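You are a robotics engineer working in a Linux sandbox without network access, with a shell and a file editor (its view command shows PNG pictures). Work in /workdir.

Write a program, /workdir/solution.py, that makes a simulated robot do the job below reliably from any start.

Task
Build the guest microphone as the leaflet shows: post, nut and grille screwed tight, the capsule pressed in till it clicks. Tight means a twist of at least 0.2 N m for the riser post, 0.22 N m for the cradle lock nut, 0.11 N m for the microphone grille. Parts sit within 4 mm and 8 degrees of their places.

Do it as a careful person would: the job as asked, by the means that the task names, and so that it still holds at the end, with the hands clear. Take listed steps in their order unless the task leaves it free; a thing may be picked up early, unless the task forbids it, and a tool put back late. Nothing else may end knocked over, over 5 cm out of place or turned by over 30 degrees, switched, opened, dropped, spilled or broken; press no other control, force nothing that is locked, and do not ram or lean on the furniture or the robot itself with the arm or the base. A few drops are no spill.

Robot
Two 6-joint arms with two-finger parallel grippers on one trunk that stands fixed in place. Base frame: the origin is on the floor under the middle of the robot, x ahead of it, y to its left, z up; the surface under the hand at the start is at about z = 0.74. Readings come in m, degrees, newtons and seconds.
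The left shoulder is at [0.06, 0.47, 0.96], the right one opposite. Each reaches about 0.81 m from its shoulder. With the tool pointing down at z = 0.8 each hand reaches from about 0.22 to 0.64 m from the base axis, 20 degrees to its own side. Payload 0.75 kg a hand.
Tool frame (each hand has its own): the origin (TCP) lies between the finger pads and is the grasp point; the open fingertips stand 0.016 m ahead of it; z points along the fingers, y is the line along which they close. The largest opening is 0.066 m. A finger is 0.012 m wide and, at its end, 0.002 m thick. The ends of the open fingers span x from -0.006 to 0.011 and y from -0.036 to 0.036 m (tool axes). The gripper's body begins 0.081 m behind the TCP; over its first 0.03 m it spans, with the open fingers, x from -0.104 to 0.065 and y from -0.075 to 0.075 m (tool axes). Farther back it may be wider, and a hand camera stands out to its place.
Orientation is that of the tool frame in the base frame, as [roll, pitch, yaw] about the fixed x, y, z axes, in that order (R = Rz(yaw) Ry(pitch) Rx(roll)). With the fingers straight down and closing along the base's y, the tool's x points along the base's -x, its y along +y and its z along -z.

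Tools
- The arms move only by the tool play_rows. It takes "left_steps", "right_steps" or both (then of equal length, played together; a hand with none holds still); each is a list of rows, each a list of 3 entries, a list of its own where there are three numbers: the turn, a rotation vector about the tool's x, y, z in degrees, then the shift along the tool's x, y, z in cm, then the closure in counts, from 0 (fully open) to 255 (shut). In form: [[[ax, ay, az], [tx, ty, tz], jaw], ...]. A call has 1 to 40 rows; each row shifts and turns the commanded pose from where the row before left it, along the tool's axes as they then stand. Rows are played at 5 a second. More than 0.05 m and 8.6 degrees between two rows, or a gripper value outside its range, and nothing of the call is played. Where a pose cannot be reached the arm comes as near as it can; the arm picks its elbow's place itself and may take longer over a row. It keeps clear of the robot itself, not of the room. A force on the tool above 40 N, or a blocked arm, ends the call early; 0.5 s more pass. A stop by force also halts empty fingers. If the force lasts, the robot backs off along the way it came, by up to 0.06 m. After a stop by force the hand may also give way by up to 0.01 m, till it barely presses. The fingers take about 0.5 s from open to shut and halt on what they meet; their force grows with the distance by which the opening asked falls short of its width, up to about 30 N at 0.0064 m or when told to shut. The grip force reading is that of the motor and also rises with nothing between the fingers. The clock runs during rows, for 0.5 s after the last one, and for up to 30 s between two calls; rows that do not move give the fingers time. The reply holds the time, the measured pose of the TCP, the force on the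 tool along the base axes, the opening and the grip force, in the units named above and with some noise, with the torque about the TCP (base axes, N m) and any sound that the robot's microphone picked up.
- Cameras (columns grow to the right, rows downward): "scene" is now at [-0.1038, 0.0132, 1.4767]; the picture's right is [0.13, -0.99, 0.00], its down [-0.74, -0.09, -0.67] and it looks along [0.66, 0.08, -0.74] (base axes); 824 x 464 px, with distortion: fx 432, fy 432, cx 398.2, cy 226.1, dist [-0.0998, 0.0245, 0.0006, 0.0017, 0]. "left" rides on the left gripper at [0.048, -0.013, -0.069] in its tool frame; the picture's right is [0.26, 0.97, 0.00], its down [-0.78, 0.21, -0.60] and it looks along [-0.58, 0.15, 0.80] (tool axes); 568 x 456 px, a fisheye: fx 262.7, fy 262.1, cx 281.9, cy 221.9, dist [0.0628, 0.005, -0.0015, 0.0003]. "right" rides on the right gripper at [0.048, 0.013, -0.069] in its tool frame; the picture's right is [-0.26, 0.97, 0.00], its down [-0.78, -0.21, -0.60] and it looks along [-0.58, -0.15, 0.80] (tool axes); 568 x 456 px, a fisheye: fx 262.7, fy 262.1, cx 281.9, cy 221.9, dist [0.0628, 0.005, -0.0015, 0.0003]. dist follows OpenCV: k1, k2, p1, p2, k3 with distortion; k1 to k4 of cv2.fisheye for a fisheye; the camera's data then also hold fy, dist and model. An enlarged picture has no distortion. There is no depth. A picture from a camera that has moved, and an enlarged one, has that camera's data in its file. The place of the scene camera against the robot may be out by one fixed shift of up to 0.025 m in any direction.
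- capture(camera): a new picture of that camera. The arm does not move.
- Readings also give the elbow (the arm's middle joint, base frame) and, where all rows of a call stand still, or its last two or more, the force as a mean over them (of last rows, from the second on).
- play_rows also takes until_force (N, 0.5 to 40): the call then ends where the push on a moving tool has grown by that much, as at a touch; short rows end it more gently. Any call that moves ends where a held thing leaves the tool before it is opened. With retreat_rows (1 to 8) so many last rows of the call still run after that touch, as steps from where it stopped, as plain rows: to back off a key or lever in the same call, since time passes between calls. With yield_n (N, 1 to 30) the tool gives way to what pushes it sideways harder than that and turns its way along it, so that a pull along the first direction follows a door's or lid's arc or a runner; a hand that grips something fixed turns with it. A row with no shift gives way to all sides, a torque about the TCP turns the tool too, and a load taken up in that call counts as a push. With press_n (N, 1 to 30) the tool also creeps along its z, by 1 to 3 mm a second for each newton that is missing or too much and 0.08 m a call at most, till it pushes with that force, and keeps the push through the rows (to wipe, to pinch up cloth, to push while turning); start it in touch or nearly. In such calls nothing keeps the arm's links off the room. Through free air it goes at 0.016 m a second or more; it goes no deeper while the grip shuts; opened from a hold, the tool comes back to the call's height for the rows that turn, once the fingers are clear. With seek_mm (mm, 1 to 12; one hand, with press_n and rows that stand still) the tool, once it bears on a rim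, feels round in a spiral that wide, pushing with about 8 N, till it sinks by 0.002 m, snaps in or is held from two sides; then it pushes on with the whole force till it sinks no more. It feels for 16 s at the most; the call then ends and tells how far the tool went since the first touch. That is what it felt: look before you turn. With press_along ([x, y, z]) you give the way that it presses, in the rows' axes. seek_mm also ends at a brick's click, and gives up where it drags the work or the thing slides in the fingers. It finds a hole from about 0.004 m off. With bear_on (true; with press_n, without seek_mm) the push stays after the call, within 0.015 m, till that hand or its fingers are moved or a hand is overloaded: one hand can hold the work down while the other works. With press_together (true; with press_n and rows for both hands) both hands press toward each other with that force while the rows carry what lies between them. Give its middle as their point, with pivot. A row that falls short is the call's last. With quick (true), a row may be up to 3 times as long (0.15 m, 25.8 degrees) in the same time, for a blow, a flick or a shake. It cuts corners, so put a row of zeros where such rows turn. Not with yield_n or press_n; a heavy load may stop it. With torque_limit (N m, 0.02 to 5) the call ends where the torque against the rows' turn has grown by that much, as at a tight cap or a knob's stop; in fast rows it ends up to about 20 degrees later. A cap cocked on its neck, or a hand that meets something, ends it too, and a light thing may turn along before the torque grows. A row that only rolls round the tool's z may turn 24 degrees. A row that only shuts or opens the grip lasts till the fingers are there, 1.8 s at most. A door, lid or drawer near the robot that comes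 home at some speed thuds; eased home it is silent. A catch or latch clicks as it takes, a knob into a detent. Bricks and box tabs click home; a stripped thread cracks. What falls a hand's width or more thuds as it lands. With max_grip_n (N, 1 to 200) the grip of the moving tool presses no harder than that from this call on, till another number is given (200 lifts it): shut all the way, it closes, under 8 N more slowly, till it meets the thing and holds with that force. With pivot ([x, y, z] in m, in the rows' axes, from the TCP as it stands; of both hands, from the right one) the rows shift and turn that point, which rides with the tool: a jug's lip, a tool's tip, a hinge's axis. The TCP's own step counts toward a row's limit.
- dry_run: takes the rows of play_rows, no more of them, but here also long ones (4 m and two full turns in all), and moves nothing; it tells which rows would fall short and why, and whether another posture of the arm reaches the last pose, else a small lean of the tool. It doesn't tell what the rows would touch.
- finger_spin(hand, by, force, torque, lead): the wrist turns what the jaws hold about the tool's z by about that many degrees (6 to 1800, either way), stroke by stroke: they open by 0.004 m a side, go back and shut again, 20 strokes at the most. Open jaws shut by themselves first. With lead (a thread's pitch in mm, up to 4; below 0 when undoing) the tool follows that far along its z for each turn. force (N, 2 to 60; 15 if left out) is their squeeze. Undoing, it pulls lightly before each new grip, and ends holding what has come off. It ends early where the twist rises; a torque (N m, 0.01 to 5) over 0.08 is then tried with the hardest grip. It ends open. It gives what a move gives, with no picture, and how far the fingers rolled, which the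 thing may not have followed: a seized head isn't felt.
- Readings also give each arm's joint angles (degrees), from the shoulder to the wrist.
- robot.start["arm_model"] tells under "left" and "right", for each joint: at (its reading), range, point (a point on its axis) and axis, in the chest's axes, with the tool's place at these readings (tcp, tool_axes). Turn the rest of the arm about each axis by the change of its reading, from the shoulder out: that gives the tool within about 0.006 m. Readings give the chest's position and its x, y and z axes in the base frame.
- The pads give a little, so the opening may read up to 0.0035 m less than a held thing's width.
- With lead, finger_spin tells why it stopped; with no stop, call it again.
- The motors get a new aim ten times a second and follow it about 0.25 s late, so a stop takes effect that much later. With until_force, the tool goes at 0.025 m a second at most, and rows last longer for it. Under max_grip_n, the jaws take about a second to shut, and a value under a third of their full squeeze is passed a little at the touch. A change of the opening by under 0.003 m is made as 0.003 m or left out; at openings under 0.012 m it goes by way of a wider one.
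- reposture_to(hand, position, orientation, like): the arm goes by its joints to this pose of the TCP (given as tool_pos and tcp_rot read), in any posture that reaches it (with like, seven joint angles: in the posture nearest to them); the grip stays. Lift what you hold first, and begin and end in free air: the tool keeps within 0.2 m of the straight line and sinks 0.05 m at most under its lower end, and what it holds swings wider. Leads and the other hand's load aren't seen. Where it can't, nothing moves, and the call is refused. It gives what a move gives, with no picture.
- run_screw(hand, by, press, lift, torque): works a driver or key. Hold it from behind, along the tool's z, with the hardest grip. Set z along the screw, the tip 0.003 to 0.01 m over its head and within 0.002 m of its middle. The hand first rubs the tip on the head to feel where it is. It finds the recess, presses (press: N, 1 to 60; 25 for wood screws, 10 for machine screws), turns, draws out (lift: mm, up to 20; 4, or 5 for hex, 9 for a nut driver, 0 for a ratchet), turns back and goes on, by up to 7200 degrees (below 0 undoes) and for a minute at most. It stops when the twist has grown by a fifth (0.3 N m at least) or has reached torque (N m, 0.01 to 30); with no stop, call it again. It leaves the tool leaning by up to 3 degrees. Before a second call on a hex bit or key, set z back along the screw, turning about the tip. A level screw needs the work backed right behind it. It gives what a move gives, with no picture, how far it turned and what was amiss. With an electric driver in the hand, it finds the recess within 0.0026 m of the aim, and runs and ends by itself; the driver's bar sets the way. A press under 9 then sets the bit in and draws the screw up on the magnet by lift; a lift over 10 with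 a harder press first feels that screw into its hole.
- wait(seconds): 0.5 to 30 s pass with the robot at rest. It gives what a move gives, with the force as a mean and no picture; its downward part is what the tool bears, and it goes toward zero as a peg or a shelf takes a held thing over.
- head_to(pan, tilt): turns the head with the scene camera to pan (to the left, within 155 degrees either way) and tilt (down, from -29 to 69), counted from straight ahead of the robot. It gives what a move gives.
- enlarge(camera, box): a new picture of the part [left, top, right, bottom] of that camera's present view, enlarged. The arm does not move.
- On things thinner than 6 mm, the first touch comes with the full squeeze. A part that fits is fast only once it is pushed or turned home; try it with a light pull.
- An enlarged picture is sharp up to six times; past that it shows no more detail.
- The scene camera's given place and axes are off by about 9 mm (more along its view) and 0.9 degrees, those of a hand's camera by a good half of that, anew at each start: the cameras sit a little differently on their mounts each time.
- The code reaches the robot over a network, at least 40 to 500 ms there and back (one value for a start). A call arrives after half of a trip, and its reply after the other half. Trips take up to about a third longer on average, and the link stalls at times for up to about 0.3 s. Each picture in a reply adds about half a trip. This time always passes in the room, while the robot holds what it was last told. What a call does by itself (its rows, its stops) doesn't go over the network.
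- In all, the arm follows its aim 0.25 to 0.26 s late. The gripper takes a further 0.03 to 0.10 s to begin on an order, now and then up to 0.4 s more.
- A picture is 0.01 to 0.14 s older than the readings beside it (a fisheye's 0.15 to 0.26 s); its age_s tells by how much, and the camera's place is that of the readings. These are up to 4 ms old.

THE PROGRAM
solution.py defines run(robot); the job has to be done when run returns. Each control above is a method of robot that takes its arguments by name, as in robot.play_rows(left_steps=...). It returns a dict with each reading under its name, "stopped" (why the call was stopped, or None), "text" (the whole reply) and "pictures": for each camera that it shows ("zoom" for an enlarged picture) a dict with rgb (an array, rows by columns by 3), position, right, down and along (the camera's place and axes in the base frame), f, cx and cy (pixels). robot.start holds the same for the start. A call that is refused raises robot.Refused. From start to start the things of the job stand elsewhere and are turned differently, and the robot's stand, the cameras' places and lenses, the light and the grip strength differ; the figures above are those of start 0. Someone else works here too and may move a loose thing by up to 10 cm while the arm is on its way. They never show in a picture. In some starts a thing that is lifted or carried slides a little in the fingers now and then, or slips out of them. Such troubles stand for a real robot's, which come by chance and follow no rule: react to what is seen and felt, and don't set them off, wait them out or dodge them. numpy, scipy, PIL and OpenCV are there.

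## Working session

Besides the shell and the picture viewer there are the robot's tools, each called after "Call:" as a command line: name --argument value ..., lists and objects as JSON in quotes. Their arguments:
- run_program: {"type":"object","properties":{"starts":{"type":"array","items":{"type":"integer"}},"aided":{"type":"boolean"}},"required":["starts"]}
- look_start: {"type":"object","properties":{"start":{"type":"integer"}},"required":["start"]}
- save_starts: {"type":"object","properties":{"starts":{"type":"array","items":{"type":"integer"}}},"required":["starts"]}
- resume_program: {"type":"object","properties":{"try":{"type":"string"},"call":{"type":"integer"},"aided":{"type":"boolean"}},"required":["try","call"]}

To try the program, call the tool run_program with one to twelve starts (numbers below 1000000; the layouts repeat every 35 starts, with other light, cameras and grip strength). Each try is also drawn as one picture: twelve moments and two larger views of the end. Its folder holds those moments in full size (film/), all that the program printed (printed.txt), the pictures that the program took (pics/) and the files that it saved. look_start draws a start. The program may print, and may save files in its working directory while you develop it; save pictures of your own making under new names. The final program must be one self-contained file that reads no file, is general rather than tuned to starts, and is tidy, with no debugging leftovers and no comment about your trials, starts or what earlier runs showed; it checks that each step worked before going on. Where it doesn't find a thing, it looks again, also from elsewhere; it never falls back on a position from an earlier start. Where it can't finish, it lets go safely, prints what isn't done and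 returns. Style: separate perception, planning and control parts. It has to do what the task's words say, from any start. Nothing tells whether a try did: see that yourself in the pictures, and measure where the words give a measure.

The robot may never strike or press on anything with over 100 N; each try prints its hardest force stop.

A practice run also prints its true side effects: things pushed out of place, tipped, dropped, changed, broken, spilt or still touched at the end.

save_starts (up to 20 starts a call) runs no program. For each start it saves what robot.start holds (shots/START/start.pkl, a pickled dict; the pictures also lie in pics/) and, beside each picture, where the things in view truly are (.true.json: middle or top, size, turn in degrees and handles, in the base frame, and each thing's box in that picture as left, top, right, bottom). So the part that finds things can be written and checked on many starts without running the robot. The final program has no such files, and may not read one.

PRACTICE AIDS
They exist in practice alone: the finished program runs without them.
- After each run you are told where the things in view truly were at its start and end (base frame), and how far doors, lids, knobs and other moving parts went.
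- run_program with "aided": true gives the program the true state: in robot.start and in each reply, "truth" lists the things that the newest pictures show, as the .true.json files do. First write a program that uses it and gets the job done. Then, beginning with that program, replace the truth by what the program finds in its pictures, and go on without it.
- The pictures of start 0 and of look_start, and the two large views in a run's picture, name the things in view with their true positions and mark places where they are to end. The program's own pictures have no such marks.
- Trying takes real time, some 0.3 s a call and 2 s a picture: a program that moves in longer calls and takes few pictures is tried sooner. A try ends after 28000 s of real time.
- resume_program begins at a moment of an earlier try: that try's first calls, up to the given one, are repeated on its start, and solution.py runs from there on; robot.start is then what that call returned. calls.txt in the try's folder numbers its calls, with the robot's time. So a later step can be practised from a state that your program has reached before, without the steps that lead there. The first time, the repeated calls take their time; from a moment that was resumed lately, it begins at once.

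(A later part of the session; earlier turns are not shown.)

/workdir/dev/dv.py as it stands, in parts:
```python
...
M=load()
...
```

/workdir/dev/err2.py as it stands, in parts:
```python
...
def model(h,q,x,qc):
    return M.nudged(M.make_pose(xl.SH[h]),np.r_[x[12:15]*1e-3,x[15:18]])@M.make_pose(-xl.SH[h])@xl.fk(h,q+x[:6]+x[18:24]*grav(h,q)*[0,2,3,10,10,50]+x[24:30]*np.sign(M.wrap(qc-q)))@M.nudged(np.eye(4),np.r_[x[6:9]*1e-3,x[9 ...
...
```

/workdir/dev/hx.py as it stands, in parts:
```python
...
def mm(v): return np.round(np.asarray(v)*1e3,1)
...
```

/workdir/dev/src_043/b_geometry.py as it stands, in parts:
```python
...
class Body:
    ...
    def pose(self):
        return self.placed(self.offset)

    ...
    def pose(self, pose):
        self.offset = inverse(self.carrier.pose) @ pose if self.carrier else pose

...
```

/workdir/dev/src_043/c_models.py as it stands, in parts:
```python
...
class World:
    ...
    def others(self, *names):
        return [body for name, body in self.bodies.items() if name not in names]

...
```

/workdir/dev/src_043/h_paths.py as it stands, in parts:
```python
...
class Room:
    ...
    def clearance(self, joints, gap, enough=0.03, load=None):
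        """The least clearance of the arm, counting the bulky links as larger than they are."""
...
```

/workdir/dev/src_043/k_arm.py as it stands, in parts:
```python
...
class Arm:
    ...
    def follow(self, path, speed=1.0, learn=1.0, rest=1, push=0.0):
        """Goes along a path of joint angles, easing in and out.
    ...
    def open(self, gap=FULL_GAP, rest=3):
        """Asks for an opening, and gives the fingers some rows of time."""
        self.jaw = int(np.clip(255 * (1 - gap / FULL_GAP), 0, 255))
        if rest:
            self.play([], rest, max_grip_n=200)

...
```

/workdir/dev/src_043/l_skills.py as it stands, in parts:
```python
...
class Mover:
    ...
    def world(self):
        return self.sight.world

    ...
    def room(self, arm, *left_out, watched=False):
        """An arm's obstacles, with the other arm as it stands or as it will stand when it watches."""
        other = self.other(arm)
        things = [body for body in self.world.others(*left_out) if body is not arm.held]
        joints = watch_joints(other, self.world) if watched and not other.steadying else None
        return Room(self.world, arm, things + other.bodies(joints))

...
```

```bash
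cd /workdir; for s in 1 12; do echo == $s; grep -B12 -A12 "force on the tool passed" runs/043_start$s/dbg.txt | cut -c1-190 | head -28; done
```

```text
== 1
  examine o027 cradle 0.79 err [0 0 0] tilt 0/0 yaw -90 misfit s2.7 h36.8 t0.2 y-0.1
  lower 27.5..17.5 got 29.4 s1.8 F0
  feel 29.4 -> 25.4 in 3 F[ 5.2 -3.2  0. ] foot:[504 -14 772]y-91t0 cradle:[  2  -5 123]y-90t1
  lower 27.5..17.5 got 24.7 s1.0 F4
  feel 24.7 -> 19.5 in 3 F[ 4.7 -3.1 -2.8] foot:[504 -14 772]y-91t0 cradle:[  0  -4 117]y-90t0
  lower 17.5..0.0 got 4.2 s0.8 F0
 examine o028 cradle 0.77 err [0 0 0] tilt 0/0 yaw -90 misfit s0.6 h0.4 t0.1 y-0.4
** cradle misfit s0.6 h0.4 t0.1 y-0.4 foot:[504 -14 772]y-91t0 cradle:[ 1 -4 98]y-90t0
== checkpoint cradle call 456 t 811.1
move nut [456 t811]
 plan_move <left nut final=False lean 50 cam 0.8 h10.0 c1.1 [-50  37 115  91  42  36]> <left nut final=True lean 50 cam 0.8 h10.0 c0.9 [ -37   46   70  -58   39 -101]> cpu4
  examine o029 nut 0.80 err [0 0 1] tilt 1/0 yaw -151 
  # 466 play_rows ['stopped in row 3 (left hand): the force on the tool passed its limit at 42 N (the readings are from after the stop); the commanded pose is now the measured one']
  !! Trouble the left arm was stopped: stopped in row 3 (left hand): the force on the tool passed its limit at 42 N (the readings are from after the stop); the commanded pose is now the meas
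>> Trying again: the left arm was stopped: stopped in row 3 (left hand): the force on the tool passed its limit at 42 N (the readings are from after the stop); the commanded pose is now the 
recover [466 t834]
 review [469 t839]
move nut [473 t848]
 plan_move <left nut final=False lean 31 cam 0.5 h10.0 c1.1 [-45  37 101  43  44  69]> <left nut final=True lean 30 cam 0.5 h10.0 c0.9 [ -41   53   47  -23   59 -135]> cpu4
  examine o030 nut 0.81 err [0 0 1] tilt 1/0 yaw -151 
 grasp True gap 24.7 sq 33.3
 insert <left nut final=True lean 30 cam 0.5 h10.0 c0.9 [ -41   53   47  -23   59 -135]> [483 t869]
  examine o031 nut 0.76 err [0 0 0] tilt 2/1 yaw 99 misfit s1.8 h24.0 t1.8 y0.0
  lower 16.5..6.5 got 14.6 s2.6 F2
  feel 14.6 -> 13.8 in 3 F[ 6.5 -4.6  0.9] foot:[504 -14 772]y-91t0 nut:[  4   0 121]y99t2
  lower 16.5..6.5 got 7.3 s0.3 F2
 examine o032 nut 0.76 err [ 0  0 -1] tilt 1/0 yaw 99 misfit s0.5 h7.4 t0.9 y0.0
== 12
  lower 11.3..1.3 got 1.4 s0.3 F1
 examine o055 capsule 0.77 err [0 0 0] tilt 1/0 yaw 171 misfit s0.3 h1.4 t0.5 y0.0
press capsule 0 [794 t1514]
  seek capsule
 examine o056 capsule 0.73 err [0 1 0] tilt 1/0 yaw 171 misfit s0.6 h1.5 t1.1 y0.0
 # 805 play_rows ['heard: snap']
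  seek capsule
 examine o057 capsule 0.72 err [ 1 -1 -1] tilt 7/0 yaw 171 misfit s2.2 h-0.5 t7.2 y0.0
pressed [ 0.4 0.2 30.9]F5 [-0.7 -0.8 31. ]F2 [-0.5 -0.6 30.5]F7 [-1. -1.1 29.6]F11 [-1.2 -0.9 29.6]F13 [-0.7 -0.8 28.9]F15 foot:[554  37 772]y-91t0 capsule:[  0 -55 185]y171t0
press capsule 0 [810 t1538]
  seek capsule
 examine o058 capsule 0.71 err [ 1 -1 -1] tilt 8/0 yaw 171 misfit s2.1 h-0.5 t7.5 y0.0
 # 830 play_rows ['stopped in row 2 (right hand): the force on the tool passed its limit at 44 N (the readings are from after the stop); the commanded pose is now the measured one']
 !! Trouble the right arm was stopped: stopped in row 2 (right hand): the force on the tool passed its limit at 44 N (the readings are from after the stop); the commanded pose is now the mea
pressed [-0. -0.2 29.8]F4 [-1.2 -0.9 29.8]F2 [-0.9 -0.7 29.7]F5 [-1.4 -1.1 29.6]F7 [-1.5 -1.2 29.4]F11 [-1.7 -1.4 29.1]F14 [-1.9 -1.7 28.9]F17 [-2.9 -2.1 29.2]F19 [-2.4 -1.8 29. ]F21 [-3.2 -
>> Trying again: the right arm was stopped: stopped in row 2 (right hand): the force on the tool passed its limit at 44 N (the readings are from after the stop); the commanded pose is now th
recover [830 t1568]
 review [833 t1573]
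move capsule [837 t1579]
 plan_move <right capsule final=False lean 75 cam -1.0 h24.0 c1.2 [  27   44   72   97   50 -119]> <right capsule final=True lean 80 cam -1.0 h24.0 c0.8 [  30   41   81  118   44 -130]> cpu3
   seek capsule
  examine o059 capsule 0.72 err [ 1 -1 -1] tilt 7/0 yaw 171 misfit s1.6 h-0.5 t7.1 y0.0
 grasp True gap 22.0 sq 33.1
 insert <right capsule final=True lean 80 cam -1.0 h24.0 c0.8 [  30   41   81  118   44 -130]> [849 t1603]
   seek capsule
  examine o060 capsule 0.59 err [0 1 0] tilt 2/1 yaw 159 misfit s2.9 h28.9 t3.0 y0.0
  lower 11.3..1.3 got 3.0 s0.9 F0
 examine o061 capsule 0.71 err [ 1 -1  0] tilt 1/0 yaw 160 misfit s0.5 h0.2 t1.0 y0.0
```

```bash
cd /workdir; cat > dev/a43.py <<'EOF'
import sys,re,pickle,glob,numpy as np
import hx; from hx import *
class R: pass
def load(f):
    class U(pickle.Unpickler):
        def persistent_load(s,i): return None if i[0]=='robot' else M.SHAPES[i[1]]
    return U(open(f,'rb')).load()[3]
def ck(run,n): return load(glob.glob(f'/workdir/runs/{run}/ck_{n}_*.pkl')[0])
if __name__=='__main__':
    job=ck('043_start1',456); a=job.arms['left']
    F=np.loadtxt('/workdir/runs/043_start1/follow.txt')
    i=[k for k,r in enumerate(F) if r[0]==1 and abs(r[9:15]-[-50,37,115,91,42,36]).max()<9]
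    for k in range(i[0],i[-1]+3):
        r=F[k]; print(k,r[:3],'goal',mm(a.model.pose(r[9:15])[:3,3]),'got',mm(a.model.pose(r[33:39])[:3,3]),r[33:39].round(),'F',r[39:42],r[42:45], 'clr %.1f'%(1e3*job.room(a).clearance(r[33:39],.036,.05)))
    for b in job.world.others(): print(b.name,mm(b.place))
EOF
cd dev; export OPENBLAS_NUM_THREADS=1; python a43.py; sed -n 455,470p ../runs/043_start1/calls.txt; cat src/h_paths.py
```

```text
300 [1. 0. 0.] goal [434.2 213.5 801.4] got [439.7 209.9 809.3] [-50.  31. 115.  86.  43.  42.] F [-0.2 -0.7  2. ] [ 0.04 -0.05  0.06] clr 29.2
301 [1. 0. 0.] goal [434.5 213.1 791.5] got [434.8 213.1 790.1] [-50.  34. 116.  89.  43.  39.] F [ 0.7 -1.   1.7] [-0.03  0.    0.04] clr 12.0
302 [1. 0. 0.] goal [434.5 213.1 772.5] got [432.8 214.9 771.8] [-50.  36. 116.  91.  43.  35.] F [-0.1  1.9  2.3] [-0.03  0.02 -0.04] clr 3.6
303 [1. 0. 0.] goal [434.5 213.1 768. ] got [433.6 212.5 771.4] [-50.  37. 116.  92.  43.  36.] F [-5.5  5.4 12. ] [-0.31  1.68 -0.61] clr 4.3
304 [1. 0. 0.] goal [434.5 213.1 766.9] got [434.  210.1 771.8] [-50.  37. 115.  92.  43.  37.] F [-11.   8.  23.] [-0.57  3.34 -1.14] clr 2.1
305 [1. 0. 0.] goal [434.5 213.1 766.9] got [434.2 209.9 771.3] [-50.  37. 115.  92.  43.  37.] F [-11.1   9.2  25.2] [-0.5   3.53 -1.39] clr 1.9
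306 [1. 0. 0.] goal [434.5 213.1 766.9] got [434.3 209.7 771.5] [-50.  37. 115.  92.  43.  37.] F [-11.3  10.1  31.9] [-0.69  4.51 -1.68] clr 1.7
307 [1. 0. 0.] goal [434.3 208.9 772.1] got [434.4 209.3 771.2] [-50.  37. 115.  92.  43.  37.] F [-12.7  12.1  33. ] [-0.67  4.62 -1.7 ] clr 1.3
308 [1. 0. 0.] goal [400.1 203.7 814.3] got [403.3 207.6 802.3] [-54.  30. 119.  83.  44.  38.] F [ 2.  -2.2 -1.8] [-0.03  0.06 -0.08] clr 9.9
309 [1. 0. 0.] goal [ 300.1  420.3 1069.9] got [ 300.1  420.8 1064.9] [-10. -18. 108.  -3.  91. -15.] F [ 0.2 -0.4 -1.6] [ 0.   -0.08  0.04] clr 50.0
board [453.9 -12.4 750. ]
post socket [523.9 207.6 750. ]
barrel socket [ 523.9 -232.4  750. ]
capsule socket [ 383.9 -342.4  750. ]
foot [493.4 -11.3 750. ]
flag [ 339.9 -196.2  750. ]
bush [564.  294.9 750. ]
ring [ 347.1 -406.4  750.2]
cradle [493.3 -11.3 838.5]
barrel [ 494.  -133.3  750. ]
capsule [385.7 -37.8 761.4]
windscreen [629.7 123.1 745.2]
grille [ 470.2 -360.5  750. ]
nut [441.8 214.8 750. ]
washer [493.4 -11.3 773.5]
post [493.4 -11.3 782.5]
455 809.6 s enlarge
456 811.1 s wait
457 823.9 s play_rows
458 824.9 s play_rows
459 825.0 s capture
460 826.6 s play_rows
461 828.0 s play_rows
462 829.2 s play_rows
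463 830.4 s play_rows
464 831.7 s play_rows
465 832.9 s play_rows
466 834.3 s play_rows
467 835.5 s play_rows
468 836.9 s play_rows
469 838.9 s play_rows
470 844.7 s play_rows


# =============================================================================
# Planning: clearance and paths
# =============================================================================

class Room:
    """The obstacles of one arm, as clouds of points."""

    def __init__(self, world, arm, bodies):
        self.world, self.arm = world, arm
        bodies = [body for body in bodies if body.name != "board"]
        self.clouds = [apply(body.pose, body.shape.cloud) for body in bodies]
        self.clouds = [cloud[cloud[:, 2] > min(BOARD_Z, cloud[:, 2].max()) - MM] for cloud in self.clouds]
        self.middles = np.array([body.middle for body in bodies])
        self.radii = np.array([body.shape.radius for body in bodies])

    def gap_to(self, shape, pose, enough):
        """The clearance of a shape from the things, the surfaces and the bounds of the work space."""
        corners = apply(pose, shape.corners)
        x, y, z = (corners - self.world["board"].place).T
        plate = np.maximum(corners[:, 0] - 0.19, corners[:, 2] - 0.87)
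        clutter = np.max([y + 0.50, 0.10 - x, z - 0.09, 0.7 * (z + y + 0.505)], axis=0)
        least = min(enough, (corners[:, 2] - self.world.ground(corners, 8 * MM)).min() + 1.5 * MM,
                    0.61 - y.max(), 0.27 - x.max(), plate.min(), clutter.min())
        local = inverse(pose)
        near = np.flatnonzero(shape.distance(apply(local, self.middles)) - self.radii < least)
        if len(near):
            least = min(least, shape.distance(apply(local, np.vstack([self.clouds[k] for k in near]))).min())
        return least

    def clearance(self, joints, gap, enough=0.03, load=None):
        """The least clearance of the arm, counting the bulky links as larger than they are."""
        forearm, pose = self.arm.model.links(joints)
        least = self.gap_to(PALMS[self.arm.hand], pose, enough + 4 * MM) - 4 * MM
        pieces = [(body.shape, body.pose, 0) for body in finger_bodies(pose, gap)] + [(FOREARM, forearm, 10 * MM)]
        if load is not None:
            pieces.append((load.shape, pose @ load.pose, 0))
        for shape, at, extra in pieces:
            if least > 0:
                least = self.gap_to(shape, at, least + extra) - extra
        return least

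    def route(self, start, end, gap, load=None):
        """The shortest path in the joints from start to end that keeps well clear, or as well as can be."""
        ends = [(self.arm.model.pose(joints)[:3, 3], self.clearance(joints, gap, 0.04, load)) for joints in (start, end)]

        def lack(joints):
            """The share of the allowance that is used up. Near the ends, less clearance is asked for."""
            place = self.arm.model.pose(joints)[:3, 3]
            need = min(0.03, *(min(0.8 * free, free) + 0.3 * np.linalg.norm(place - at) for at, free in ends))
            return (need - self.clearance(joints, gap, max(need, MM), load)) / (0.6 * max(need, 0) + 3 * MM)

        stops = [start, end, *detours(start, end)]
        queue, done = [(0.0, 0.0, (0,), True)], set()
        while queue:
            _, spent, path, checked = heapq.heappop(queue)
            here = stops[path[-1]]
            if path[-1] in done:
                continue
            if not checked:
                worst = 0.0
                for joints in np.linspace(here, stops[path[-2]], int(joint_span(here, stops[path[-2]]) / 2.5) + 2)[:-1]:
                    worst = max(worst, lack(joints)) if worst < 1 else worst
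                if worst < 1:
                    spent += 250 * max(worst - 0.1, 0)
                    heapq.heappush(queue, (spent + joint_span(here, end), spent, path, True))
            elif here is end:
                return [stops[k] for k in path[1:]]
            else:
                done.add(path[-1])
                for k, stop in enumerate(stops):
                    ahead = spent + joint_span(here, stop) + 2
                    heapq.heappush(queue, (ahead + joint_span(stop, end), ahead, (*path, k), False))
        raise Trouble(f"the {self.arm.hand} arm finds no clear way")


def joint_span(a, b):
    return np.linalg.norm((b - a) * [1, 1, 1, 0.4, 0.5, 0.3])


def detours(start, end):
    """Postures that a path may go by: its ends with the arm raised or drawn in, and blends of the two."""
    draw = np.random.default_rng(0).uniform
    blends = start + draw(size=(30, 6)) * (end - start) + draw([-20, -45, -15, 0, 0, 0], [20, -10, 30, 0, 0, 0], (30, 6))
    raised = [joints + [0, -lift, bend, 0, 0, 0] for joints in (start, end)
              for lift, bend in ((5, 0), (10, 0), (18, 0), (30, 0), (0, -10), (12, 12), (30, 25))]
    return np.clip([*raised, *blends], JOINT_LOW, JOINT_HIGH)
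```

```bash
cd /workdir; for s in 4 14 19 1 2 5 6 8 9 12; do echo "== $s"; awk '/move windscreen/{f=1} f' runs/043_start$s/dbg.txt | grep -vE "^ *(seek|insert|END|==)" | cut -c1-170 | head -$([ $s = 6 -o $s = 9 ] && echo 24 || echo 0); grep -A4 "plan_move <.* windscreen" runs/043_start$s/dbg.txt | grep "grasp " | head -3; done; grep -B3 -A22 "left the tool" runs/043_start1/dbg.txt | cut -c1-150 | head -24; ls runs/043_start4/pics | tail -30 | tr '\n' ' '
```

```text
== 4
 grasp True gap 50.4 sq 2.0
 grasp True gap 50.1 sq 0.2
== 14
 grasp True gap 50.3 sq 1.9
== 19
 grasp True gap 50.4 sq 1.8
== 1
 grasp True gap 50.4 sq 1.5
== 2
 grasp True gap 50.2 sq 1.7
== 5
== 6
move windscreen [1364 t2440]
 plan_move <left windscreen final=False lean 55 cam 0.8 h22.0 c1.2 [-60  42 104  88  44  45]> <left windscreen final=True lean 55 cam 0.8 h22.0 c0.5 [ -41   44   58  -53 
  examine o095 windscreen 0.95 err [-1 -1  0] tilt 0/0 yaw -101 
 grasp True gap 50.5 sq 2.2
 # 1373 play_rows ['stopped in row 5 (left hand): the held thing left the tool; the commanded pose is now the measured one']
 !! Slip the windscreen left the left hand
>> Trying again: the windscreen left the left hand.
recover [1373 t2461]
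 review [1376 t2466]
  survey windscreen
move windscreen [1382 t2475]
 plan_move <left windscreen final=False lean 55 cam -0.8 h22.0 c1.2 [ -59   42  104   88   45 -135]> <left windscreen final=True lean 55 cam -0.8 h22.0 c0.5 [-41  44  58 
  examine o096 windscreen 0.89 err [-1  0  0] tilt 2/0 yaw -103 
  # 1390 play_rows ['stopped in row 4 (left hand): the held thing left the tool; the commanded pose is now the measured one']
 grasp True gap 50.5 sq 1.5
  examine o097 windscreen 0.56 err [-1  0  0] tilt 2/2 yaw 176 misfit s1.9 h48.8 t2.2 y0.0
 examine o098 windscreen 0.77 err [ 0 -1  1] tilt 1/0 yaw 177 misfit s1.4 h-0.4 t0.7 y0.0
** windscreen misfit s1.4 h-0.4 t0.7 y0.0 foot:[498 -11 772]y-95t0 windscreen:[  3 -55 206]y177t0
 grasp True gap 50.5 sq 2.2
 grasp True gap 50.5 sq 1.5
== 8
 grasp True gap 50.5 sq 1.5
== 9
move windscreen [1410 t2789]
 plan_move <left windscreen final=False lean 50 cam -0.8 h22.0 c1.2 [ -23   39  106   78   44 -131]> <left windscreen final=True lean 45 cam -0.7 h22.0 c0.5 [-54  39  61 
  examine o104 windscreen 0.65 err [ 0  2 -1] tilt 3/2 yaw 65 
  # 1421 play_rows ['stopped in row 1 (left hand): the held thing left the tool; the commanded pose is now the measured one']
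 grasp True gap 51.1 sq 0.0
  examine o105 windscreen 0.30 err [ -88 -436  215] tilt 5/0 yaw 83 misfit s9.3 h34.2 t5.4 y0.0
  !! Trouble the windscreen is not seen in the hand
 put_back <left windscreen final=False lean 50 cam -0.8 h22.0 c1.2 [ -23   39  106   78   44 -131]> [1427 t2820]
  lower 6.0..-2.0 got -1.5 s0.3 F0
>> Trying again: the windscreen is not seen in the hand.
recover [1438 t2839]
 review [1438 t2839]
  survey windscreen
move windscreen [1443 t2846]
 plan_move <left windscreen final=False lean 50 cam 0.8 h22.0 c1.2 [-20  40 103  78  43  51]> <left windscreen final=True lean 45 cam 0.7 h22.0 c0.5 [ -38   39   61  -42 
  examine o106 windscreen 0.73 err [0 0 0] tilt 1/0 yaw 83 
  # 1452 play_rows ['stopped in row 2 (left hand): the held thing left the tool; the commanded pose is now the measured one']
 grasp True gap 50.1 sq 2.4
  examine o107 windscreen 0.53 err [0 0 1] tilt 2/1 yaw -36 misfit s1.0 h38.5 t2.0 y0.0
 examine o108 windscreen 0.80 err [ 0 -1  0] tilt 1/0 yaw -39 misfit s1.3 h-0.5 t0.7 y0.0
** windscreen misfit s1.3 h-0.5 t0.7 y0.0 foot:[498  33 772]y-96t0 windscreen:[ -2 -55 206]y-39t0
 grasp True gap 51.1 sq 0.0
 grasp True gap 50.1 sq 2.4
== 12
 grasp True gap 48.7 sq 2.6
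  examine o001 washer 0.80 err [0 0 0] tilt 1/0 yaw -72 
 grasp True gap 31.9 sq 10.8
 insert <left washer final=True lean 35 cam 0.6 h11.0 c1.5 [ -40   57   56  -34   44 -123]> [63 t139]
  # 64 play_rows ['stopped in row 33 (left hand): the held thing left the tool; the commanded pose is now the measured one']
  !! Slip the washer left the left hand
>> Trying again: the washer left the left hand.
recover [64 t147]
 review [67 t151]
  survey washer post cpu3
move washer [73 t158]
 plan_move <left washer final=False lean 25 cam 0.4 h11.0 c1.4 [-32  56  57 -24  80 -57]> <left washer final=True lean 65 cam -0.9 h11.0 c1.5 [ -35   
  examine o002 washer 0.75 err [-1 -1  1] tilt 90/90 yaw 119 
  # 83 play_rows ['stopped in row 4 (left hand): the held thing left the tool; the commanded pose is now the measured one']
 grasp True gap 30.7 sq 4.6
 insert <left washer final=True lean 65 cam -0.9 h11.0 c1.5 [ -35   57   74 -102   41  123]> [85 t183]
  examine o003 washer 0.93 err [ 0 -1  0] tilt 1/180 yaw -57 misfit s1.5 h27.2 t0.6 y0.0
  lower 23.0..13.0 got 12.4 s1.0 F2
  lower 13.0..0.0 got 1.1 s0.8 F3
 examine o004 washer 0.87 err [0 0 1] tilt 1/180 yaw -57 misfit s0.3 h0.5 t0.9 y0.0
** washer misfit s0.3 h0.5 t0.9 y0.0 foot:[505 -15 772]y-90t0 washer:[ 0  0 28]y-57t180
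== checkpoint washer call 107 t 210.8
move post [107 t211]
 plan_move <left post final=False lean 10 cam 0.2 h9.0 c1.8 [-20  58  52 -12  70 -96]> <left post final=False lean 10 cam 0.2 h9.0 c1.4 [ -45   40   8
  examine o005 post 0.62 err [ 0  0 -1] tilt 92/90 yaw -12 
927_right.json 927_right.png 928_zoom.json 928_zoom.png 936_right.json 936_right.png 937_zoom.json 937_zoom.png 954_right.json 954_right.png 955_zoom.json 955_zoom.png 957_right.json 957_right.png 958_zoom.json 958_zoom.png 972_right.json 972_right.png 973_zoom.json 973_zoom.png 976_right.json 976_right.png 985_right.json 985_right.png 986_zoom.json 986_zoom.png 995_right.json 995_right.png 998_right.json 998_right.png 
```

```bash
cd /workdir; cat dev/src/f_finder.py dev/src/g_sight.py
```

```text
# =============================================================================
# Perception: finding a part that may lie anywhere
# =============================================================================

def tint_match(view, name, tone):
    """How well colours of the picture suit a part, from 0 to 1."""
    mean, deviation = TINTS[name]
    red, green, blue = np.moveaxis(np.log(tone) - view.board_tone, -1, 0)
    return np.exp(-0.5 * (((np.stack([red - green, blue - green, green], -1) - mean) / deviation) ** 2).sum(axis=-1))


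def belief(views, body, blockers):
    """How well the edges and the colours of the pictures bear out a part at its pose, from 0 to 1."""
    matches = [np.zeros(1)]
    for view in views:
        eye, points = view.mount.place, apply(body.pose, body.shape.cloud)
        points = points[view.shows(view.project(points))]
        for other in filter(view.may_show, blockers):
            if other is not body:
                points = points[other.depth(eye, points - eye) > 1]
        if len(points):
            matches.append(tint_match(view, body.name, view.sample(view.tone, view.project(points)[None])[0]))
    return quality(views, [body], blockers) * min(1, np.concatenate(matches).mean() / 0.22)


def leads(view, world, known, name, count):
    """Pixels with scores, about which edges in a part's colour run both ways and nothing known explains them."""
    cell = 4
    open_ = cv2.dilate(tint_match(view, name, view.tone[::cell, ::cell]), np.ones((3, 3)))
    unknown = np.ones_like(open_)
    for body in filter(view.may_show, known):
        for solid in body.shape.solids if body.name not in ("board", "foot") else ():
            hull = cv2.convexHull((view.project(apply(body.pose, solid.corners())) / cell).round().astype(np.int32))
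            cv2.fillConvexPoly(unknown, hull, 0.7 if body.name in FIXTURES else 0.3)
    for pixel in Outline(view, known, [], cell).pixels:
        cv2.circle(unknown, (pixel / cell).round().astype(int).tolist(), 1, 0, -1)
    open_ *= unknown
    pixels = cell * np.indices(open_.shape)[::-1].reshape(2, -1).T
    places = view.on_plane(pixels, BOARD_Z + 0.02)
    outside = world.outside(places).clip(0)
    size = 0.55 * SHAPES[name].radius / np.median(view.pixel_size(places))
    edges = np.array([cv2.GaussianBlur(way[1:-1, 1:-1] * open_, (0, 0), size / cell) for way in view.edge_map(cell)])
    scores = np.sqrt(edges[:4] * edges[4:]).mean(axis=0).ravel() / (1 + (outside / 0.06) ** 2)
    scores *= (scores > 0.004) & (outside < 0.25)
    return [(scores[k], pixels[k]) for k in best_apart(scores, pixels, 2.2 * size, count)]


def guesses(view, name, pixel, rest):
    """The likeliest poses, with scores, of a part that rests in a certain way about a pixel."""
    shape = SHAPES[name]
    size = float(view.pixel_size(view.on_plane(pixel, BOARD_Z))[0])
    cell = int(np.clip(2.5 * MM / size, 3, 7))
    twists = twist_grid(*((axis, shape.radius + 2 * MM, 0.8 * cell * size) for axis in (0, 1)))
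    period = PERIODS.get(name, 0) if abs(rest[2, 2]) > 0.99 else 360
    height = apply(rest, shape.middle)[2]
    place, found = view.on_plane(pixel, BOARD_Z + height)[0] - height * UP, []
    for yaw in np.linspace(0, period, int(np.radians(period) * shape.radius / (8 * MM)) + 1, endpoint=False):
        body = Body(name, shape, make_pose(place, rot_z(yaw)) @ rest)
        scores = Outline(view, [body], [], 2 * cell).scan(body, twists, cell)
        found.append((scores.max(), nudged(body.pose, twists[scores.argmax()])))
    return sorted(found, key=lambda guess: -guess[0])


def rest_on_ground(world, body, eye):
    """Slides a part along the line of sight till it bears on the table, the board or the foot."""
    ray, cloud = body.middle - eye, apply(body.pose, body.shape.cloud)
    for level in (TABLE_Z, BOARD_Z, FOOT_Z):
        shift = ray * (level - apply(body.pose, body.shape.corners)[:, 2].min()) / min(ray[2], -1e-3)
        ground = np.where(world.over_foot(cloud + shift), FOOT_Z, world.ground(cloud + shift, -3 * MM))
        if (ground - (cloud + shift)[:, 2]).max() < 4 * MM:
            break
    body.pose = shifted(body.pose, shift)


def match_part(view, world, known, name, pixel, tries):
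    """The belief in a part that is placed where it best explains the picture about a pixel, and its pose."""
    by_rest = [guesses(view, name, pixel, rest) for rest in resting_poses(name)]
    options = sorted(itertools.chain(*by_rest), key=lambda guess: -guess[0])
    blockers, results = [body for body in known if body.name != "board"], []
    flat, any_way = spread([4, 4, 0.1], [0.1, 0.1, 6]), spread([5, 5, 0.5], [15, 15, 6])
    for (_, pose), deviation in [*((guess, flat) for guess in options[:tries]), (by_rest[0][0], flat),
                                 (by_rest[0][0], any_way), (options[0], any_way)]:
        body = Body(name, SHAPES[name], pose)
        rest_on_ground(world, body, view.mount.place)
        if deviation is flat or abs(world.outside(body.middle)) < body.shape.radius:
            search([view], [body], blockers, body, deviation, 1 if deviation is flat else 3, 1500)
            rest_on_ground(world, body, view.mount.place)
            fit([view], [body], blockers, {body: deviation / 3}, MM)
            share = view.shows(view.project(apply(body.pose, body.shape.corners))).mean() * world.likelihood(body)
            results.append((share * belief([view], body, blockers), body.pose))
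    return max(results, key=lambda result: result[0])


def find_part(views, world, known, name, tries=6):
    """The belief in the likeliest pose of a part in any of the views, and that pose."""
    best = 0.0, None
    options = [(score, view, pixel) for view in views for score, pixel in leads(view, world, known, name, tries)]
    for _, view, pixel in sorted(options, key=lambda option: -option[0])[:tries]:
        best = max(best, match_part(view, world, known, name, pixel, 3), key=lambda result: result[0])
        if best[0] > 0.7:
            break
    return best


# =============================================================================
# Perception: the cameras
# =============================================================================

SURE, LIKELY = 0.62, 0.47
SWIVEL = spread(0.01, [0.01, 0.01, 10])


class Sight:
    """Takes pictures and keeps the world, the cameras' stands and the arms' calibrations true to them."""

    def __init__(self, link):
        self.link, self.arms = link, link.arms
        self.world = self.overview = None
        self.wholes = {}

    def blockers(self):
        return self.world.others("board") + [body for arm in self.arms.values() for body in arm.bodies()]

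    def capture(self, camera):
        return self.link.call("capture", camera=camera)["pictures"][camera]

    def enlarged(self, camera, whole, point, radius):
        """An enlarged view of a ball about a point."""
        aspect = whole.size / whole.size.min() if camera == "scene" else np.ones(2)
        half = np.clip(radius / whole.pixel_size(point), whole.size.min() / 12, whole.size.min() / 2.2) * aspect
        middle = np.clip(whole.project(point), half, whole.size - half)
        box = np.r_[middle - half, middle + half].round().astype(int).tolist()
        return View(self.link.call("enlarge", camera=camera, box=box)["pictures"]["zoom"], whole.mount, whole.board_tone)

    def from_head(self, point, radius):
        return self.enlarged("scene", self.overview, point, radius)

    def from_hand(self, arm):
        return View(self.capture(arm.hand), arm.eye, self.wholes[arm.hand].board_tone)

    def halves(self):
        """Two views from the head that cover the board and the table about it."""
        return [self.from_head(self.world["board"].place + [0.015, y, 0.01], 0.21) for y in (0.22, -0.22)]

    def find_board(self):
        """Pins the world to the board, and finds the true stand of the scene camera in it."""
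        picture = self.capture("scene")
        head = Body("scene camera", None, camera_pose(picture))
        self.overview = View(picture, head)
        middle = np.array([0.46, 0.03, BOARD_Z])
        best = search([self.overview], World(middle).others(), [], head, spread([45, 45, 12], 0.7), 12)
        shift = (picture["position"] - head.place) * [1, 1, 0]
        self.world, head.pose = World(middle + shift), shifted(head.pose, shift)
        if best < LIKELY:
            raise Trouble("the parts board is not seen")
        self.overview.balance(self.world["board"])
        views = self.halves()
        fit([*views, self.overview], self.world.others(), [], {head: spread(10, 1)}, 3 * MM)
        return views

    def find_camera(self, arm):
        """Measures where a camera sits on its hand, from the edges of the open fingers."""
        picture = self.capture(arm.hand)
        nominal = inverse(nudged(np.eye(4), HAND_IN_TOOL)) @ inverse(arm.tool) @ camera_pose(picture)
        whole = View(picture, Body("camera", None, nominal))
        views = [whole, self.enlarged(arm.hand, whole, np.array([0, 0, -0.005]), 0.05)]
        best = search(views, finger_bodies(np.eye(4), arm.gap), [], whole.mount, spread(4, 0.4))
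        arm.model.camera = whole.mount.pose
        arm.update()
        self.wholes[arm.hand] = View(picture, arm.eye)
        self.wholes[arm.hand].balance(self.world["board"])
        return best

    def survey(self, names, views, level=LIKELY):
        """Looks for things anywhere in some views, and from the head more closely where it sees one."""
        for name in names:
            known = [self.world["board"], *self.blockers()]
            best, pose = find_part(views, self.world, known, name)
            if best > 0.3 and views[0].mount is self.overview.mount:
                middle = apply(pose, SHAPES[name].middle)
                view = self.from_head(middle, max(0.07, SHAPES[name].radius))
                best, pose = match_part(view, self.world, known, name, view.project(middle), 5)
            if best > level:
                self.world.put(name, pose)

    def recheck(self, views):
        """Finds the foot anew if some views from the head do not bear it out, and so the loose parts."""
        if "foot" in self.world and quality(views, [self.world["foot"]], self.blockers()) < SURE:
            foot = self.world["foot"]
            self.seek([self.from_head(foot.middle, 0.19)], foot, spread([45, 45, 0.01], 0.001), [foot.offset])
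        for name in self.world.loose():
            if not self.world[name].carrier and belief(views, self.world[name], self.blockers()) < 0.3:
                self.world.forget(name)
        self.survey([name for name in TINTS if name not in self.world], views, SURE)

    def locate(self, arm):
        """Learns from a picture where an arm's camera stands. Returns the view, or None if it is not made out."""
        view = self.from_hand(arm)
        doubt, expected = 4 * arm.model.doubt(arm.joints), arm.eye.pose
        landmarks, blockers = [body for body in self.world.others() if body is not arm.held], self.blockers()
        reach = np.sqrt(doubt[:3, :3].trace() + doubt[3:, 3:].trace() * np.radians(0.2) ** 2)
        if reach > 6 * MM:
            search([view], landmarks, blockers, arm.eye, doubt / 3)
        spreads = fit([view], landmarks, blockers, {arm.eye: doubt}, np.clip(reach, 2 * MM, 4 * MM),
                      priors={arm.eye: expected})
        made_out = quality([view], landmarks, blockers) > 0.4
        view.mount = Body("camera", None, arm.eye.pose)
        if made_out:
            arm.model.learn(arm.joints, arm.eye.pose, spreads[arm.eye])
        arm.update()
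        return view if made_out else None

    def examine(self, arm, body, near, wide, watched=True, elsewhere=()):
        """Measures a thing and the microphone, with an arm's camera and, if watched, that of the other one.

        The thing should lie within the spread near; else it is sought within the
        spread wide, also about the poses elsewhere. Returns the belief in what is found.
        """
        views, eyes = [self.from_hand(arm)], [arm]
        for other in self.arms.values():
            whole = self.wholes[other.hand]
            if watched and other is not arm and whole.shows(whole.project(body.middle), 20):
                views.insert(0, self.enlarged(other.hand, whole, body.middle - 0.012 * UP, body.shape.radius + 0.035))
                eyes.append(other)
        bodies, blockers = self.world.others(), self.blockers()
        free = {**{each.eye: 4 * each.model.doubt(each.joints) for each in eyes}, **self.world.play(), body: near}
        priors = {each: each.offset if each is body else self.world.nominal(each) for each in free}
        spreads = fit(views, bodies, blockers, free, 3 * MM, priors=priors)
        doubtful = [(each, deviation) for each, deviation in {**self.far_play(), body: wide}.items()
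                    if self.is_doubtful(views, each, SURE if each is body else LIKELY)]
        for each, deviation in doubtful:
            self.seek(views, each, deviation, [*self.world.turns(each, priors[each]), *(elsewhere if each is body else ())])
            priors[each] = each.offset
        if doubtful:
            spreads = fit(views, bodies, blockers, free, 1.5 * MM, priors=priors)
        if self.is_doubtful(views[-1:], self.world["foot"], 0.2, 60):
            raise Trouble("the foot is not where it was")
        best = belief(views, body, blockers)
        if quality(views[-1:], bodies, blockers) > 0.45:
            arm.model.learn(arm.joints, arm.eye.pose, spreads[arm.eye])
        for each in eyes:
            each.update(keep_load=True)
        return best

    def far_play(self):
        """How far a knock may have moved the foot and the cradle."""
        play = {"foot": spread([7, 7, 0.01], 0.001), "cradle": SWIVEL}
        return {body: play[body.name] for body in self.world.play() if body.name in play}

    def is_doubtful(self, views, body, level, share=15):
        """Whether any view that shows a fair share of a thing fails to bear it out."""
        outlines = [Outline(view, [body], self.blockers(), 5) for view in views]
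        return any(outline.weights.sum() > share and outline.quality() < level for outline in outlines)

    def seek(self, views, body, deviation, priors):
        """Searches each view for a thing about some offsets, and leaves it where they all bear it out best."""
        bodies, blockers = [each for each in self.world.others() if body in each.chain()], self.blockers()
        found = [(quality(views, bodies, blockers) + 0.04, body.offset)]
        for prior, first in itertools.product(priors, range(len(views))):
            body.offset = prior
            found.append((search(views[first:] + views[:first], bodies, blockers, body, deviation, 4), body.offset))
        body.offset = max(found, key=lambda entry: entry[0])[1]
```

View /workdir/runs/043_start4/film.png

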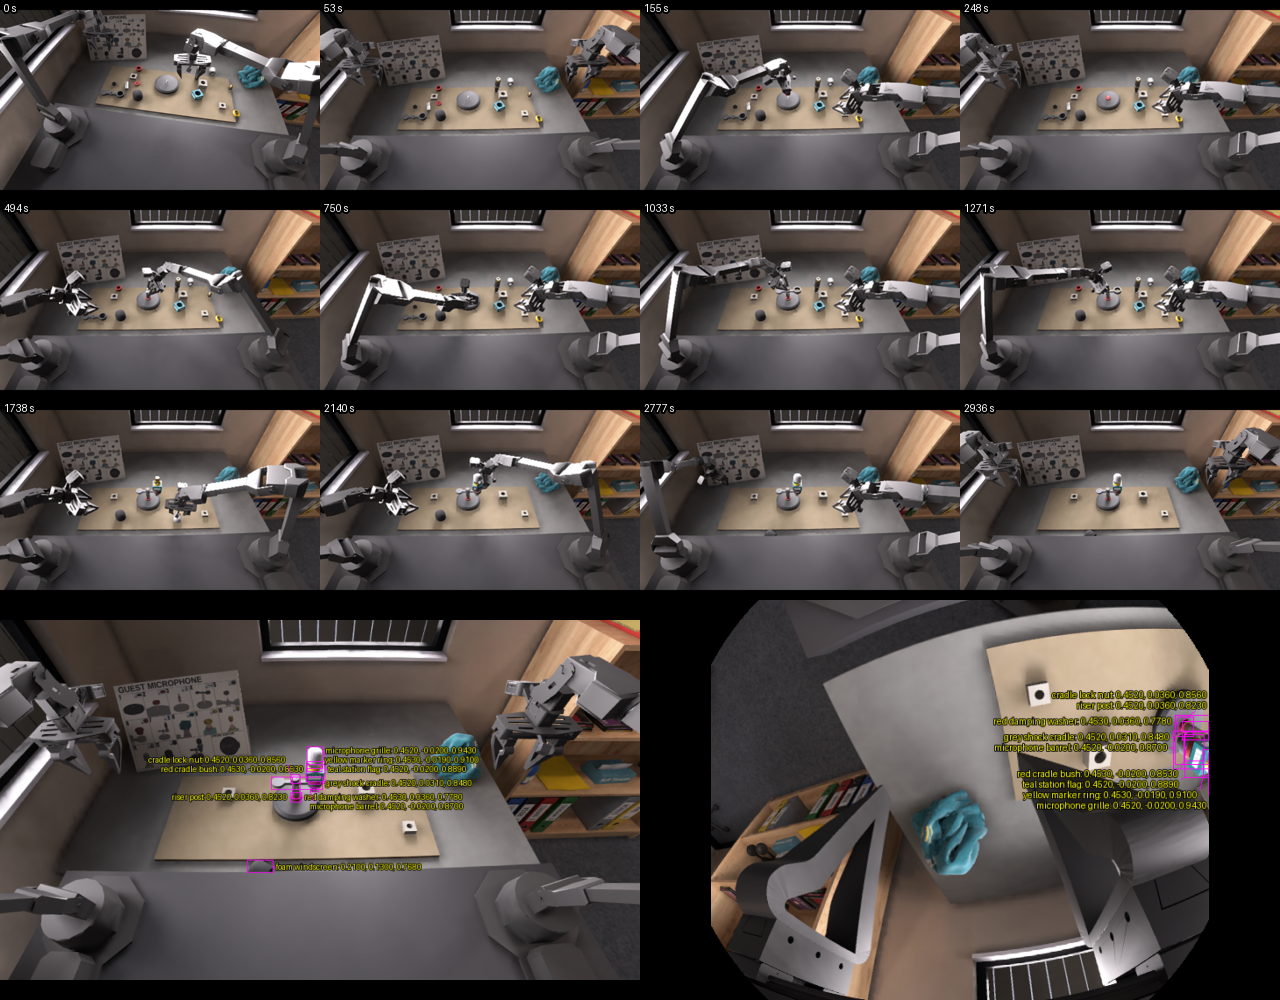

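```bash
cd /workdir; grep -B9 -A3 "!! Trouble the post" runs/043_start14/dbg.txt | cut -c1-170 | head -34; echo ==12; grep -B7 -A12 "!! Trouble the bush" runs/043_start12/dbg.txt | cut -c1-150; echo ==6; grep -B12 -A14 "!! Trouble the grille" runs/043_start6/dbg.txt | cut -c1-150
```

```text
 examine o006 post 0.78 err [0 0 1] tilt 0/0 yaw 87 misfit s0.3 h5.6 t0.1 y0.0
run_down post 0.0007 [119 t197]
 plan_orbit <orbit left lean 40 4..-91>
 examine o007 post 0.77 err [1 0 1] tilt 0/0 yaw 87 misfit s0.1 h5.7 t0.4 y0.0
 examine o008 post 0.54 err [0 0 0] tilt 0/0 yaw -102 misfit s0.6 h5.1 t0.3 y0.0
 examine o009 post 0.53 err [0 0 1] tilt 1/0 yaw 78 misfit s0.8 h4.5 t0.7 y0.0
 examine o010 post 0.54 err [0 0 0] tilt 1/0 yaw -103 misfit s0.9 h3.9 t0.8 y0.0
 examine o011 post 0.45 err [0 1 0] tilt 1/0 yaw 169 misfit s0.7 h2.3 t0.7 y0.0
 examine o012 post 0.47 err [0 1 0] tilt 1/0 yaw 169 misfit s0.7 h2.3 t0.8 y0.0
 !! Trouble the post is not where it was thought to be
>> Trying again: the post is not where it was thought to be.
recover [195 t377]
 review [195 t377]
--
  examine o013 post 0.62 err [1 0 0] tilt 0/0 yaw 146 misfit s0.5 h2.1 t0.2 y0.0
 grasp False gap 33.3 sq 0.1
run_down post 0.0007 [206 t399]
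 plan_orbit <orbit left lean 40 4..-91>
 examine o014 post 0.72 err [1 0 0] tilt 0/0 yaw 144 misfit s0.4 h2.3 t0.2 y0.0
  seek post
 examine o015 post 0.45 err [0 0 0] tilt 1/0 yaw 144 misfit s1.1 h1.1 t0.9 y0.0
  seek post
 examine o016 post 0.45 err [0 0 0] tilt 1/0 yaw 144 misfit s1.1 h1.1 t1.1 y0.0
 !! Trouble the post is not where it was thought to be
>> Trying again: the post is not where it was thought to be.
recover [239 t476]
 review [239 t476]
==12
examine o039 cradle 0.73 err [1 1 0] tilt 0/0 yaw -88 misfit s0.1 h0.1 t0.2 y2.2
** nut misfit s0.6 h-0.1 t0.3 y0.0 foot:[554  37 772]y-91t0 nut:[  0   0 106]y-151t0
== checkpoint nut call 627 t 1242.5
move bush [627 t1242]
 plan_move <left bush final=False lean 50 cam -0.8 h21.5 c0.9 [ -24   43   97   80   44 -125]> <left bush final=True lean 50 cam -0.8 h21.5 c1.2 [-39 
   seek bush
  examine o040 bush 0.00 err [-50  81   1] tilt 1/0 yaw -107 
  !! Trouble the bush is not where it was thought to be
>> Trying again: the bush is not where it was thought to be.
recover [629 t1248]
 review [629 t1248]
  survey bush
move bush [634 t1256]
 plan_move <left bush final=False lean 60 cam -0.9 h21.5 c1.0 [ -2  49  91 -99  39 134]> <left bush final=True lean 60 cam -0.9 h21.5 c1.2 [-57  55  5
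  examine o041 bush 0.77 err [0 1 1] tilt 0/0 yaw -107 
 grasp True gap 38.2 sq 1.9
 insert <left bush final=True lean 60 cam -0.9 h21.5 c1.2 [-57  55  58  72  40 -92]> [643 t1275]
   seek foot
   seek bush
  examine o042 bush 0.70 err [1 2 0] tilt 2/0 yaw -62 misfit s3.0 h27.9 t1.4 y0.0
==6
run_down grille 0.0005 [1105 t1973]
 plan_orbit <orbit left lean 50 -17..-87>
 examine o077 grille 0.77 err [-1 -1  1] tilt 1/0 yaw -50 misfit s0.5 h3.2 t0.5 y0.0
 examine o078 grille 0.77 err [0 0 1] tilt 1/1 yaw 168 misfit s0.5 h3.2 t0.5 y0.0
 examine o079 grille 0.78 err [ 0 -1  1] tilt 1/0 yaw 35 misfit s0.4 h2.8 t0.2 y0.0
 examine o080 grille 0.77 err [0 0 0] tilt 1/1 yaw -107 misfit s0.6 h2.7 t0.4 y0.0
 examine o081 grille 0.77 err [0 0 0] tilt 1/1 yaw 110 misfit s0.6 h2.4 t0.6 y0.0
 examine o082 grille 0.77 err [-1  0  0] tilt 1/1 yaw -27 misfit s0.9 h2.0 t0.9 y0.0
  seek grille
 examine o083 grille 0.75 err [ 0 -1  0] tilt 0/0 yaw -15 misfit s0.0 h5.2 t0.4 y0.0
  seek grille
 examine o084 grille 0.66 err [-1 -1  1] tilt 4/3 yaw -53 misfit s4.4 h3.5 t4.1 y0.0
 !! Trouble the grille does not stand straight on its thread
>> Trying again: the grille does not stand straight on its thread.
recover [1235 t2236]
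 review [1241 t2247]
  survey windscreen
move grille [1246 t2258]
 plan_move <right grille final=False lean 79 cam -1.0 h22.0 c0.9 [  23   38   87   95   64 -123]> <right grille final=True lean 75 cam -1.0 h22.0 c0.5
   seek grille
  examine o085 grille 0.53 err [ 5 -5 -1] tilt 2/0 yaw -54 misfit s7.1 h-1.0 t1.8 y0.0
 grasp True gap 39.3 sq 32.9
 insert <right grille final=True lean 75 cam -1.0 h22.0 c0.5 [  26   33   95  101   53 -128]> [1257 t2281]
   seek grille
  examine o086 grille 0.56 err [-2 -5 -1] tilt 0/2 yaw -61 misfit s1.6 h43.0 t0.3 y0.0
  lower 12.2..2.2 got 8.8 s0.1 F-1
  feel 8.8 -> 8.7 in 3 F[ 4.4 -0.4 -4. ] foot:[497 -12 772]y-95t0 grille:[  4 -48 204]y-58t4
```

```bash
cd /workdir; for s in 4 14 19 10 1 2 5 6 8 9 12; do echo "== $s $(grep -A14 hold_barrel runs/043_start$s/dbg.txt | grep plan_orbit | head -1)"; grep -E "^ *(wring|wrung)" runs/043_start$s/dbg.txt | python3 -c "
import sys
for l in sys.stdin:
    w=l.split(); t=[x for x in w if '/' in x]; print('  ',w[0],len(t),*t[-9:],*[x for x in w[1:] if '/' not in x])"; done; grep -B5 -A14 "the ring left" runs/043_start19/dbg.txt | cut -c1-150 | head -22
```

```text
== 4  plan_orbit <orbit left lean 35 -3..-103>
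   wring 0 452,36 f-93 p97 c-91 n-49 b-114 g1
   wrung 46 17/18 20/10 22/18 13/14 1/4 13/15 -2/8 17/14 27/25 452,35 f-93 p97 c-90 n-49 b-115 g163
== 14  plan_orbit <orbit left lean 50 -14..-74>
   wring 0 553,36 f-93 p31 c-86 n43 b169 g60
   wrung 23 3/4 2/5 -4/6 1/10 -2/6 10/8 11/11 17/11 21/17 552,36 f-93 p31 c-86 n43 b169 g-53
== 19  plan_orbit <orbit left lean 50 -19..-79>
   wring 0 506,-13 f-91 p80 c-87 n139 b69 g-116
   wrung 4 13/20 -0/9 0/6 15/21 506,-13 f-91 p80 c-87 n139 b69 g-117
== 10  plan_orbit <orbit left lean 50 -21..-81>
   wring 0 496,-16 f-98 p123 c-89 n-90 b-84 g-96
   wrung 37 1/-2 4/1 2/6 -2/8 5/12 10/7 18/17 24/17 33/25 496,-16 f-98 p124 c-89 n-90 b-85 g92
== 1  plan_orbit <orbit left lean 50 -26..-76>
   wring 0 505,-13 f-91 p76 c-86 n87 b-174 g-114
   wrung 47 -2/2 -6/5 10/2 9/7 7/12 21/14 20/16 22/17 23/26 505,-13 f-91 p76 c-86 n87 b-175 g20
== 2  plan_orbit <orbit left lean 35 -3..-103>
   wring 0 453,37 f-92 p26 c-91 n133 b128 g-28
   wrung 27 1/2 5/3 6/10 8/11 13/14 18/13 19/12 17/13 30/20 453,38 f-92 p26 c-91 n133 b126 g-154
== 5  plan_orbit <orbit left lean 50 -25..-80>
   wring 0 504,-13 f-92 p98 c-92 n129 b-175 g-159
   wrung 1 25/28 504,-13 f-92 p98 c-92 n129 b-176 g-159
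== 6  plan_orbit <orbit left lean 50 -17..-87>
   wring 0 497,-12 f-95 p98 c-89 n53 b-91 g-57
   wrung 1 27/30 498,-12 f-95 p98 c-89 n53 b-91 g-57
== 8  plan_orbit <orbit left lean 50 -22..-82>
   wring 0 499,-16 f-95 p141 c-93 n41 b-176 g-127
   wrung 2 8/15 19/19 499,-16 f-95 p141 c-93 n41 b-176 g-136
== 9  plan_orbit <orbit left lean 50 -4..-94>
   wring 0 498,33 f-96 p84 c-91 n-43 b76 g-113
   wrung 3 7/12 16/15 16/19 498,33 f-96 p84 c-91 n-43 b75 g-128
== 12  plan_orbit <orbit left lean 50 -15..-75>
   wring 0 553,38 f-91 p89 c-90 n-150 b-111 g152
   wrung 27 -2/4 -7/3 -7/4 3/5 3/5 10/14 9/16 15/17 17/17 553,38 f-91 p89 c-90 n-150 b-112 g27
 plan_move <right ring final=False lean 20 cam 0.3 h10.5 c1.1 [ 54  44  82  18  39 132]> <right ring final=True lean 19 cam 0.3 h10.5 c1.4 [  47   44 
  examine o052 ring 0.84 err [0 0 1] tilt 0/0 yaw 132 
 grasp True gap 38.1 sq 32.2
 insert <right ring final=True lean 19 cam 0.3 h10.5 c1.4 [  47   44   50  -15   74 -129]> [781 t1410]
  # 782 play_rows ['heard: thud', 'stopped in row 37 (right hand): the held thing left the tool; the commanded pose is now the measured one']
  !! Slip the ring left the right hand
>> Trying again: the ring left the right hand.
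recover [782 t1419]
 review [785 t1423]
  survey ring
move ring [790 t1432]
 plan_move <right ring final=False lean 45 cam 0.7 h10.5 c1.2 [ 35  41 102  73  42  56]> <right ring final=True lean 45 cam 0.7 h10.5 c1.4 [ 54  34  7
  examine o053 ring 0.89 err [0 1 1] tilt 0/180 yaw 175 
 grasp True gap 37.8 sq 31.8
 insert <right ring final=True lean 45 cam 0.7 h10.5 c1.4 [ 54  34  77 -49  50 -99]> [800 t1455]
  examine o054 ring 0.83 err [0 0 0] tilt 2/178 yaw 75 misfit s0.7 h34.7 t2.1 y0.0
  lower 16.8..6.8 got 14.0 s1.0 F2
  feel 14.0 -> 10.7 in 2 F[ 0.3 -1.  -1.1] foot:[505 -14 772]y-91t0 ring:[  1 -56 172]y75t179
  lower 6.8..0.0 got 10.5 s1.2 F2
 examine o055 ring 0.88 err [0 0 1] tilt 1/179 yaw 74 misfit s0.6 h0.2 t0.3 y0.0
** ring misfit s0.6 h0.2 t0.3 y0.0 foot:[505 -14 772]y-91t0 ring:[  2 -56 161]y74t179
```

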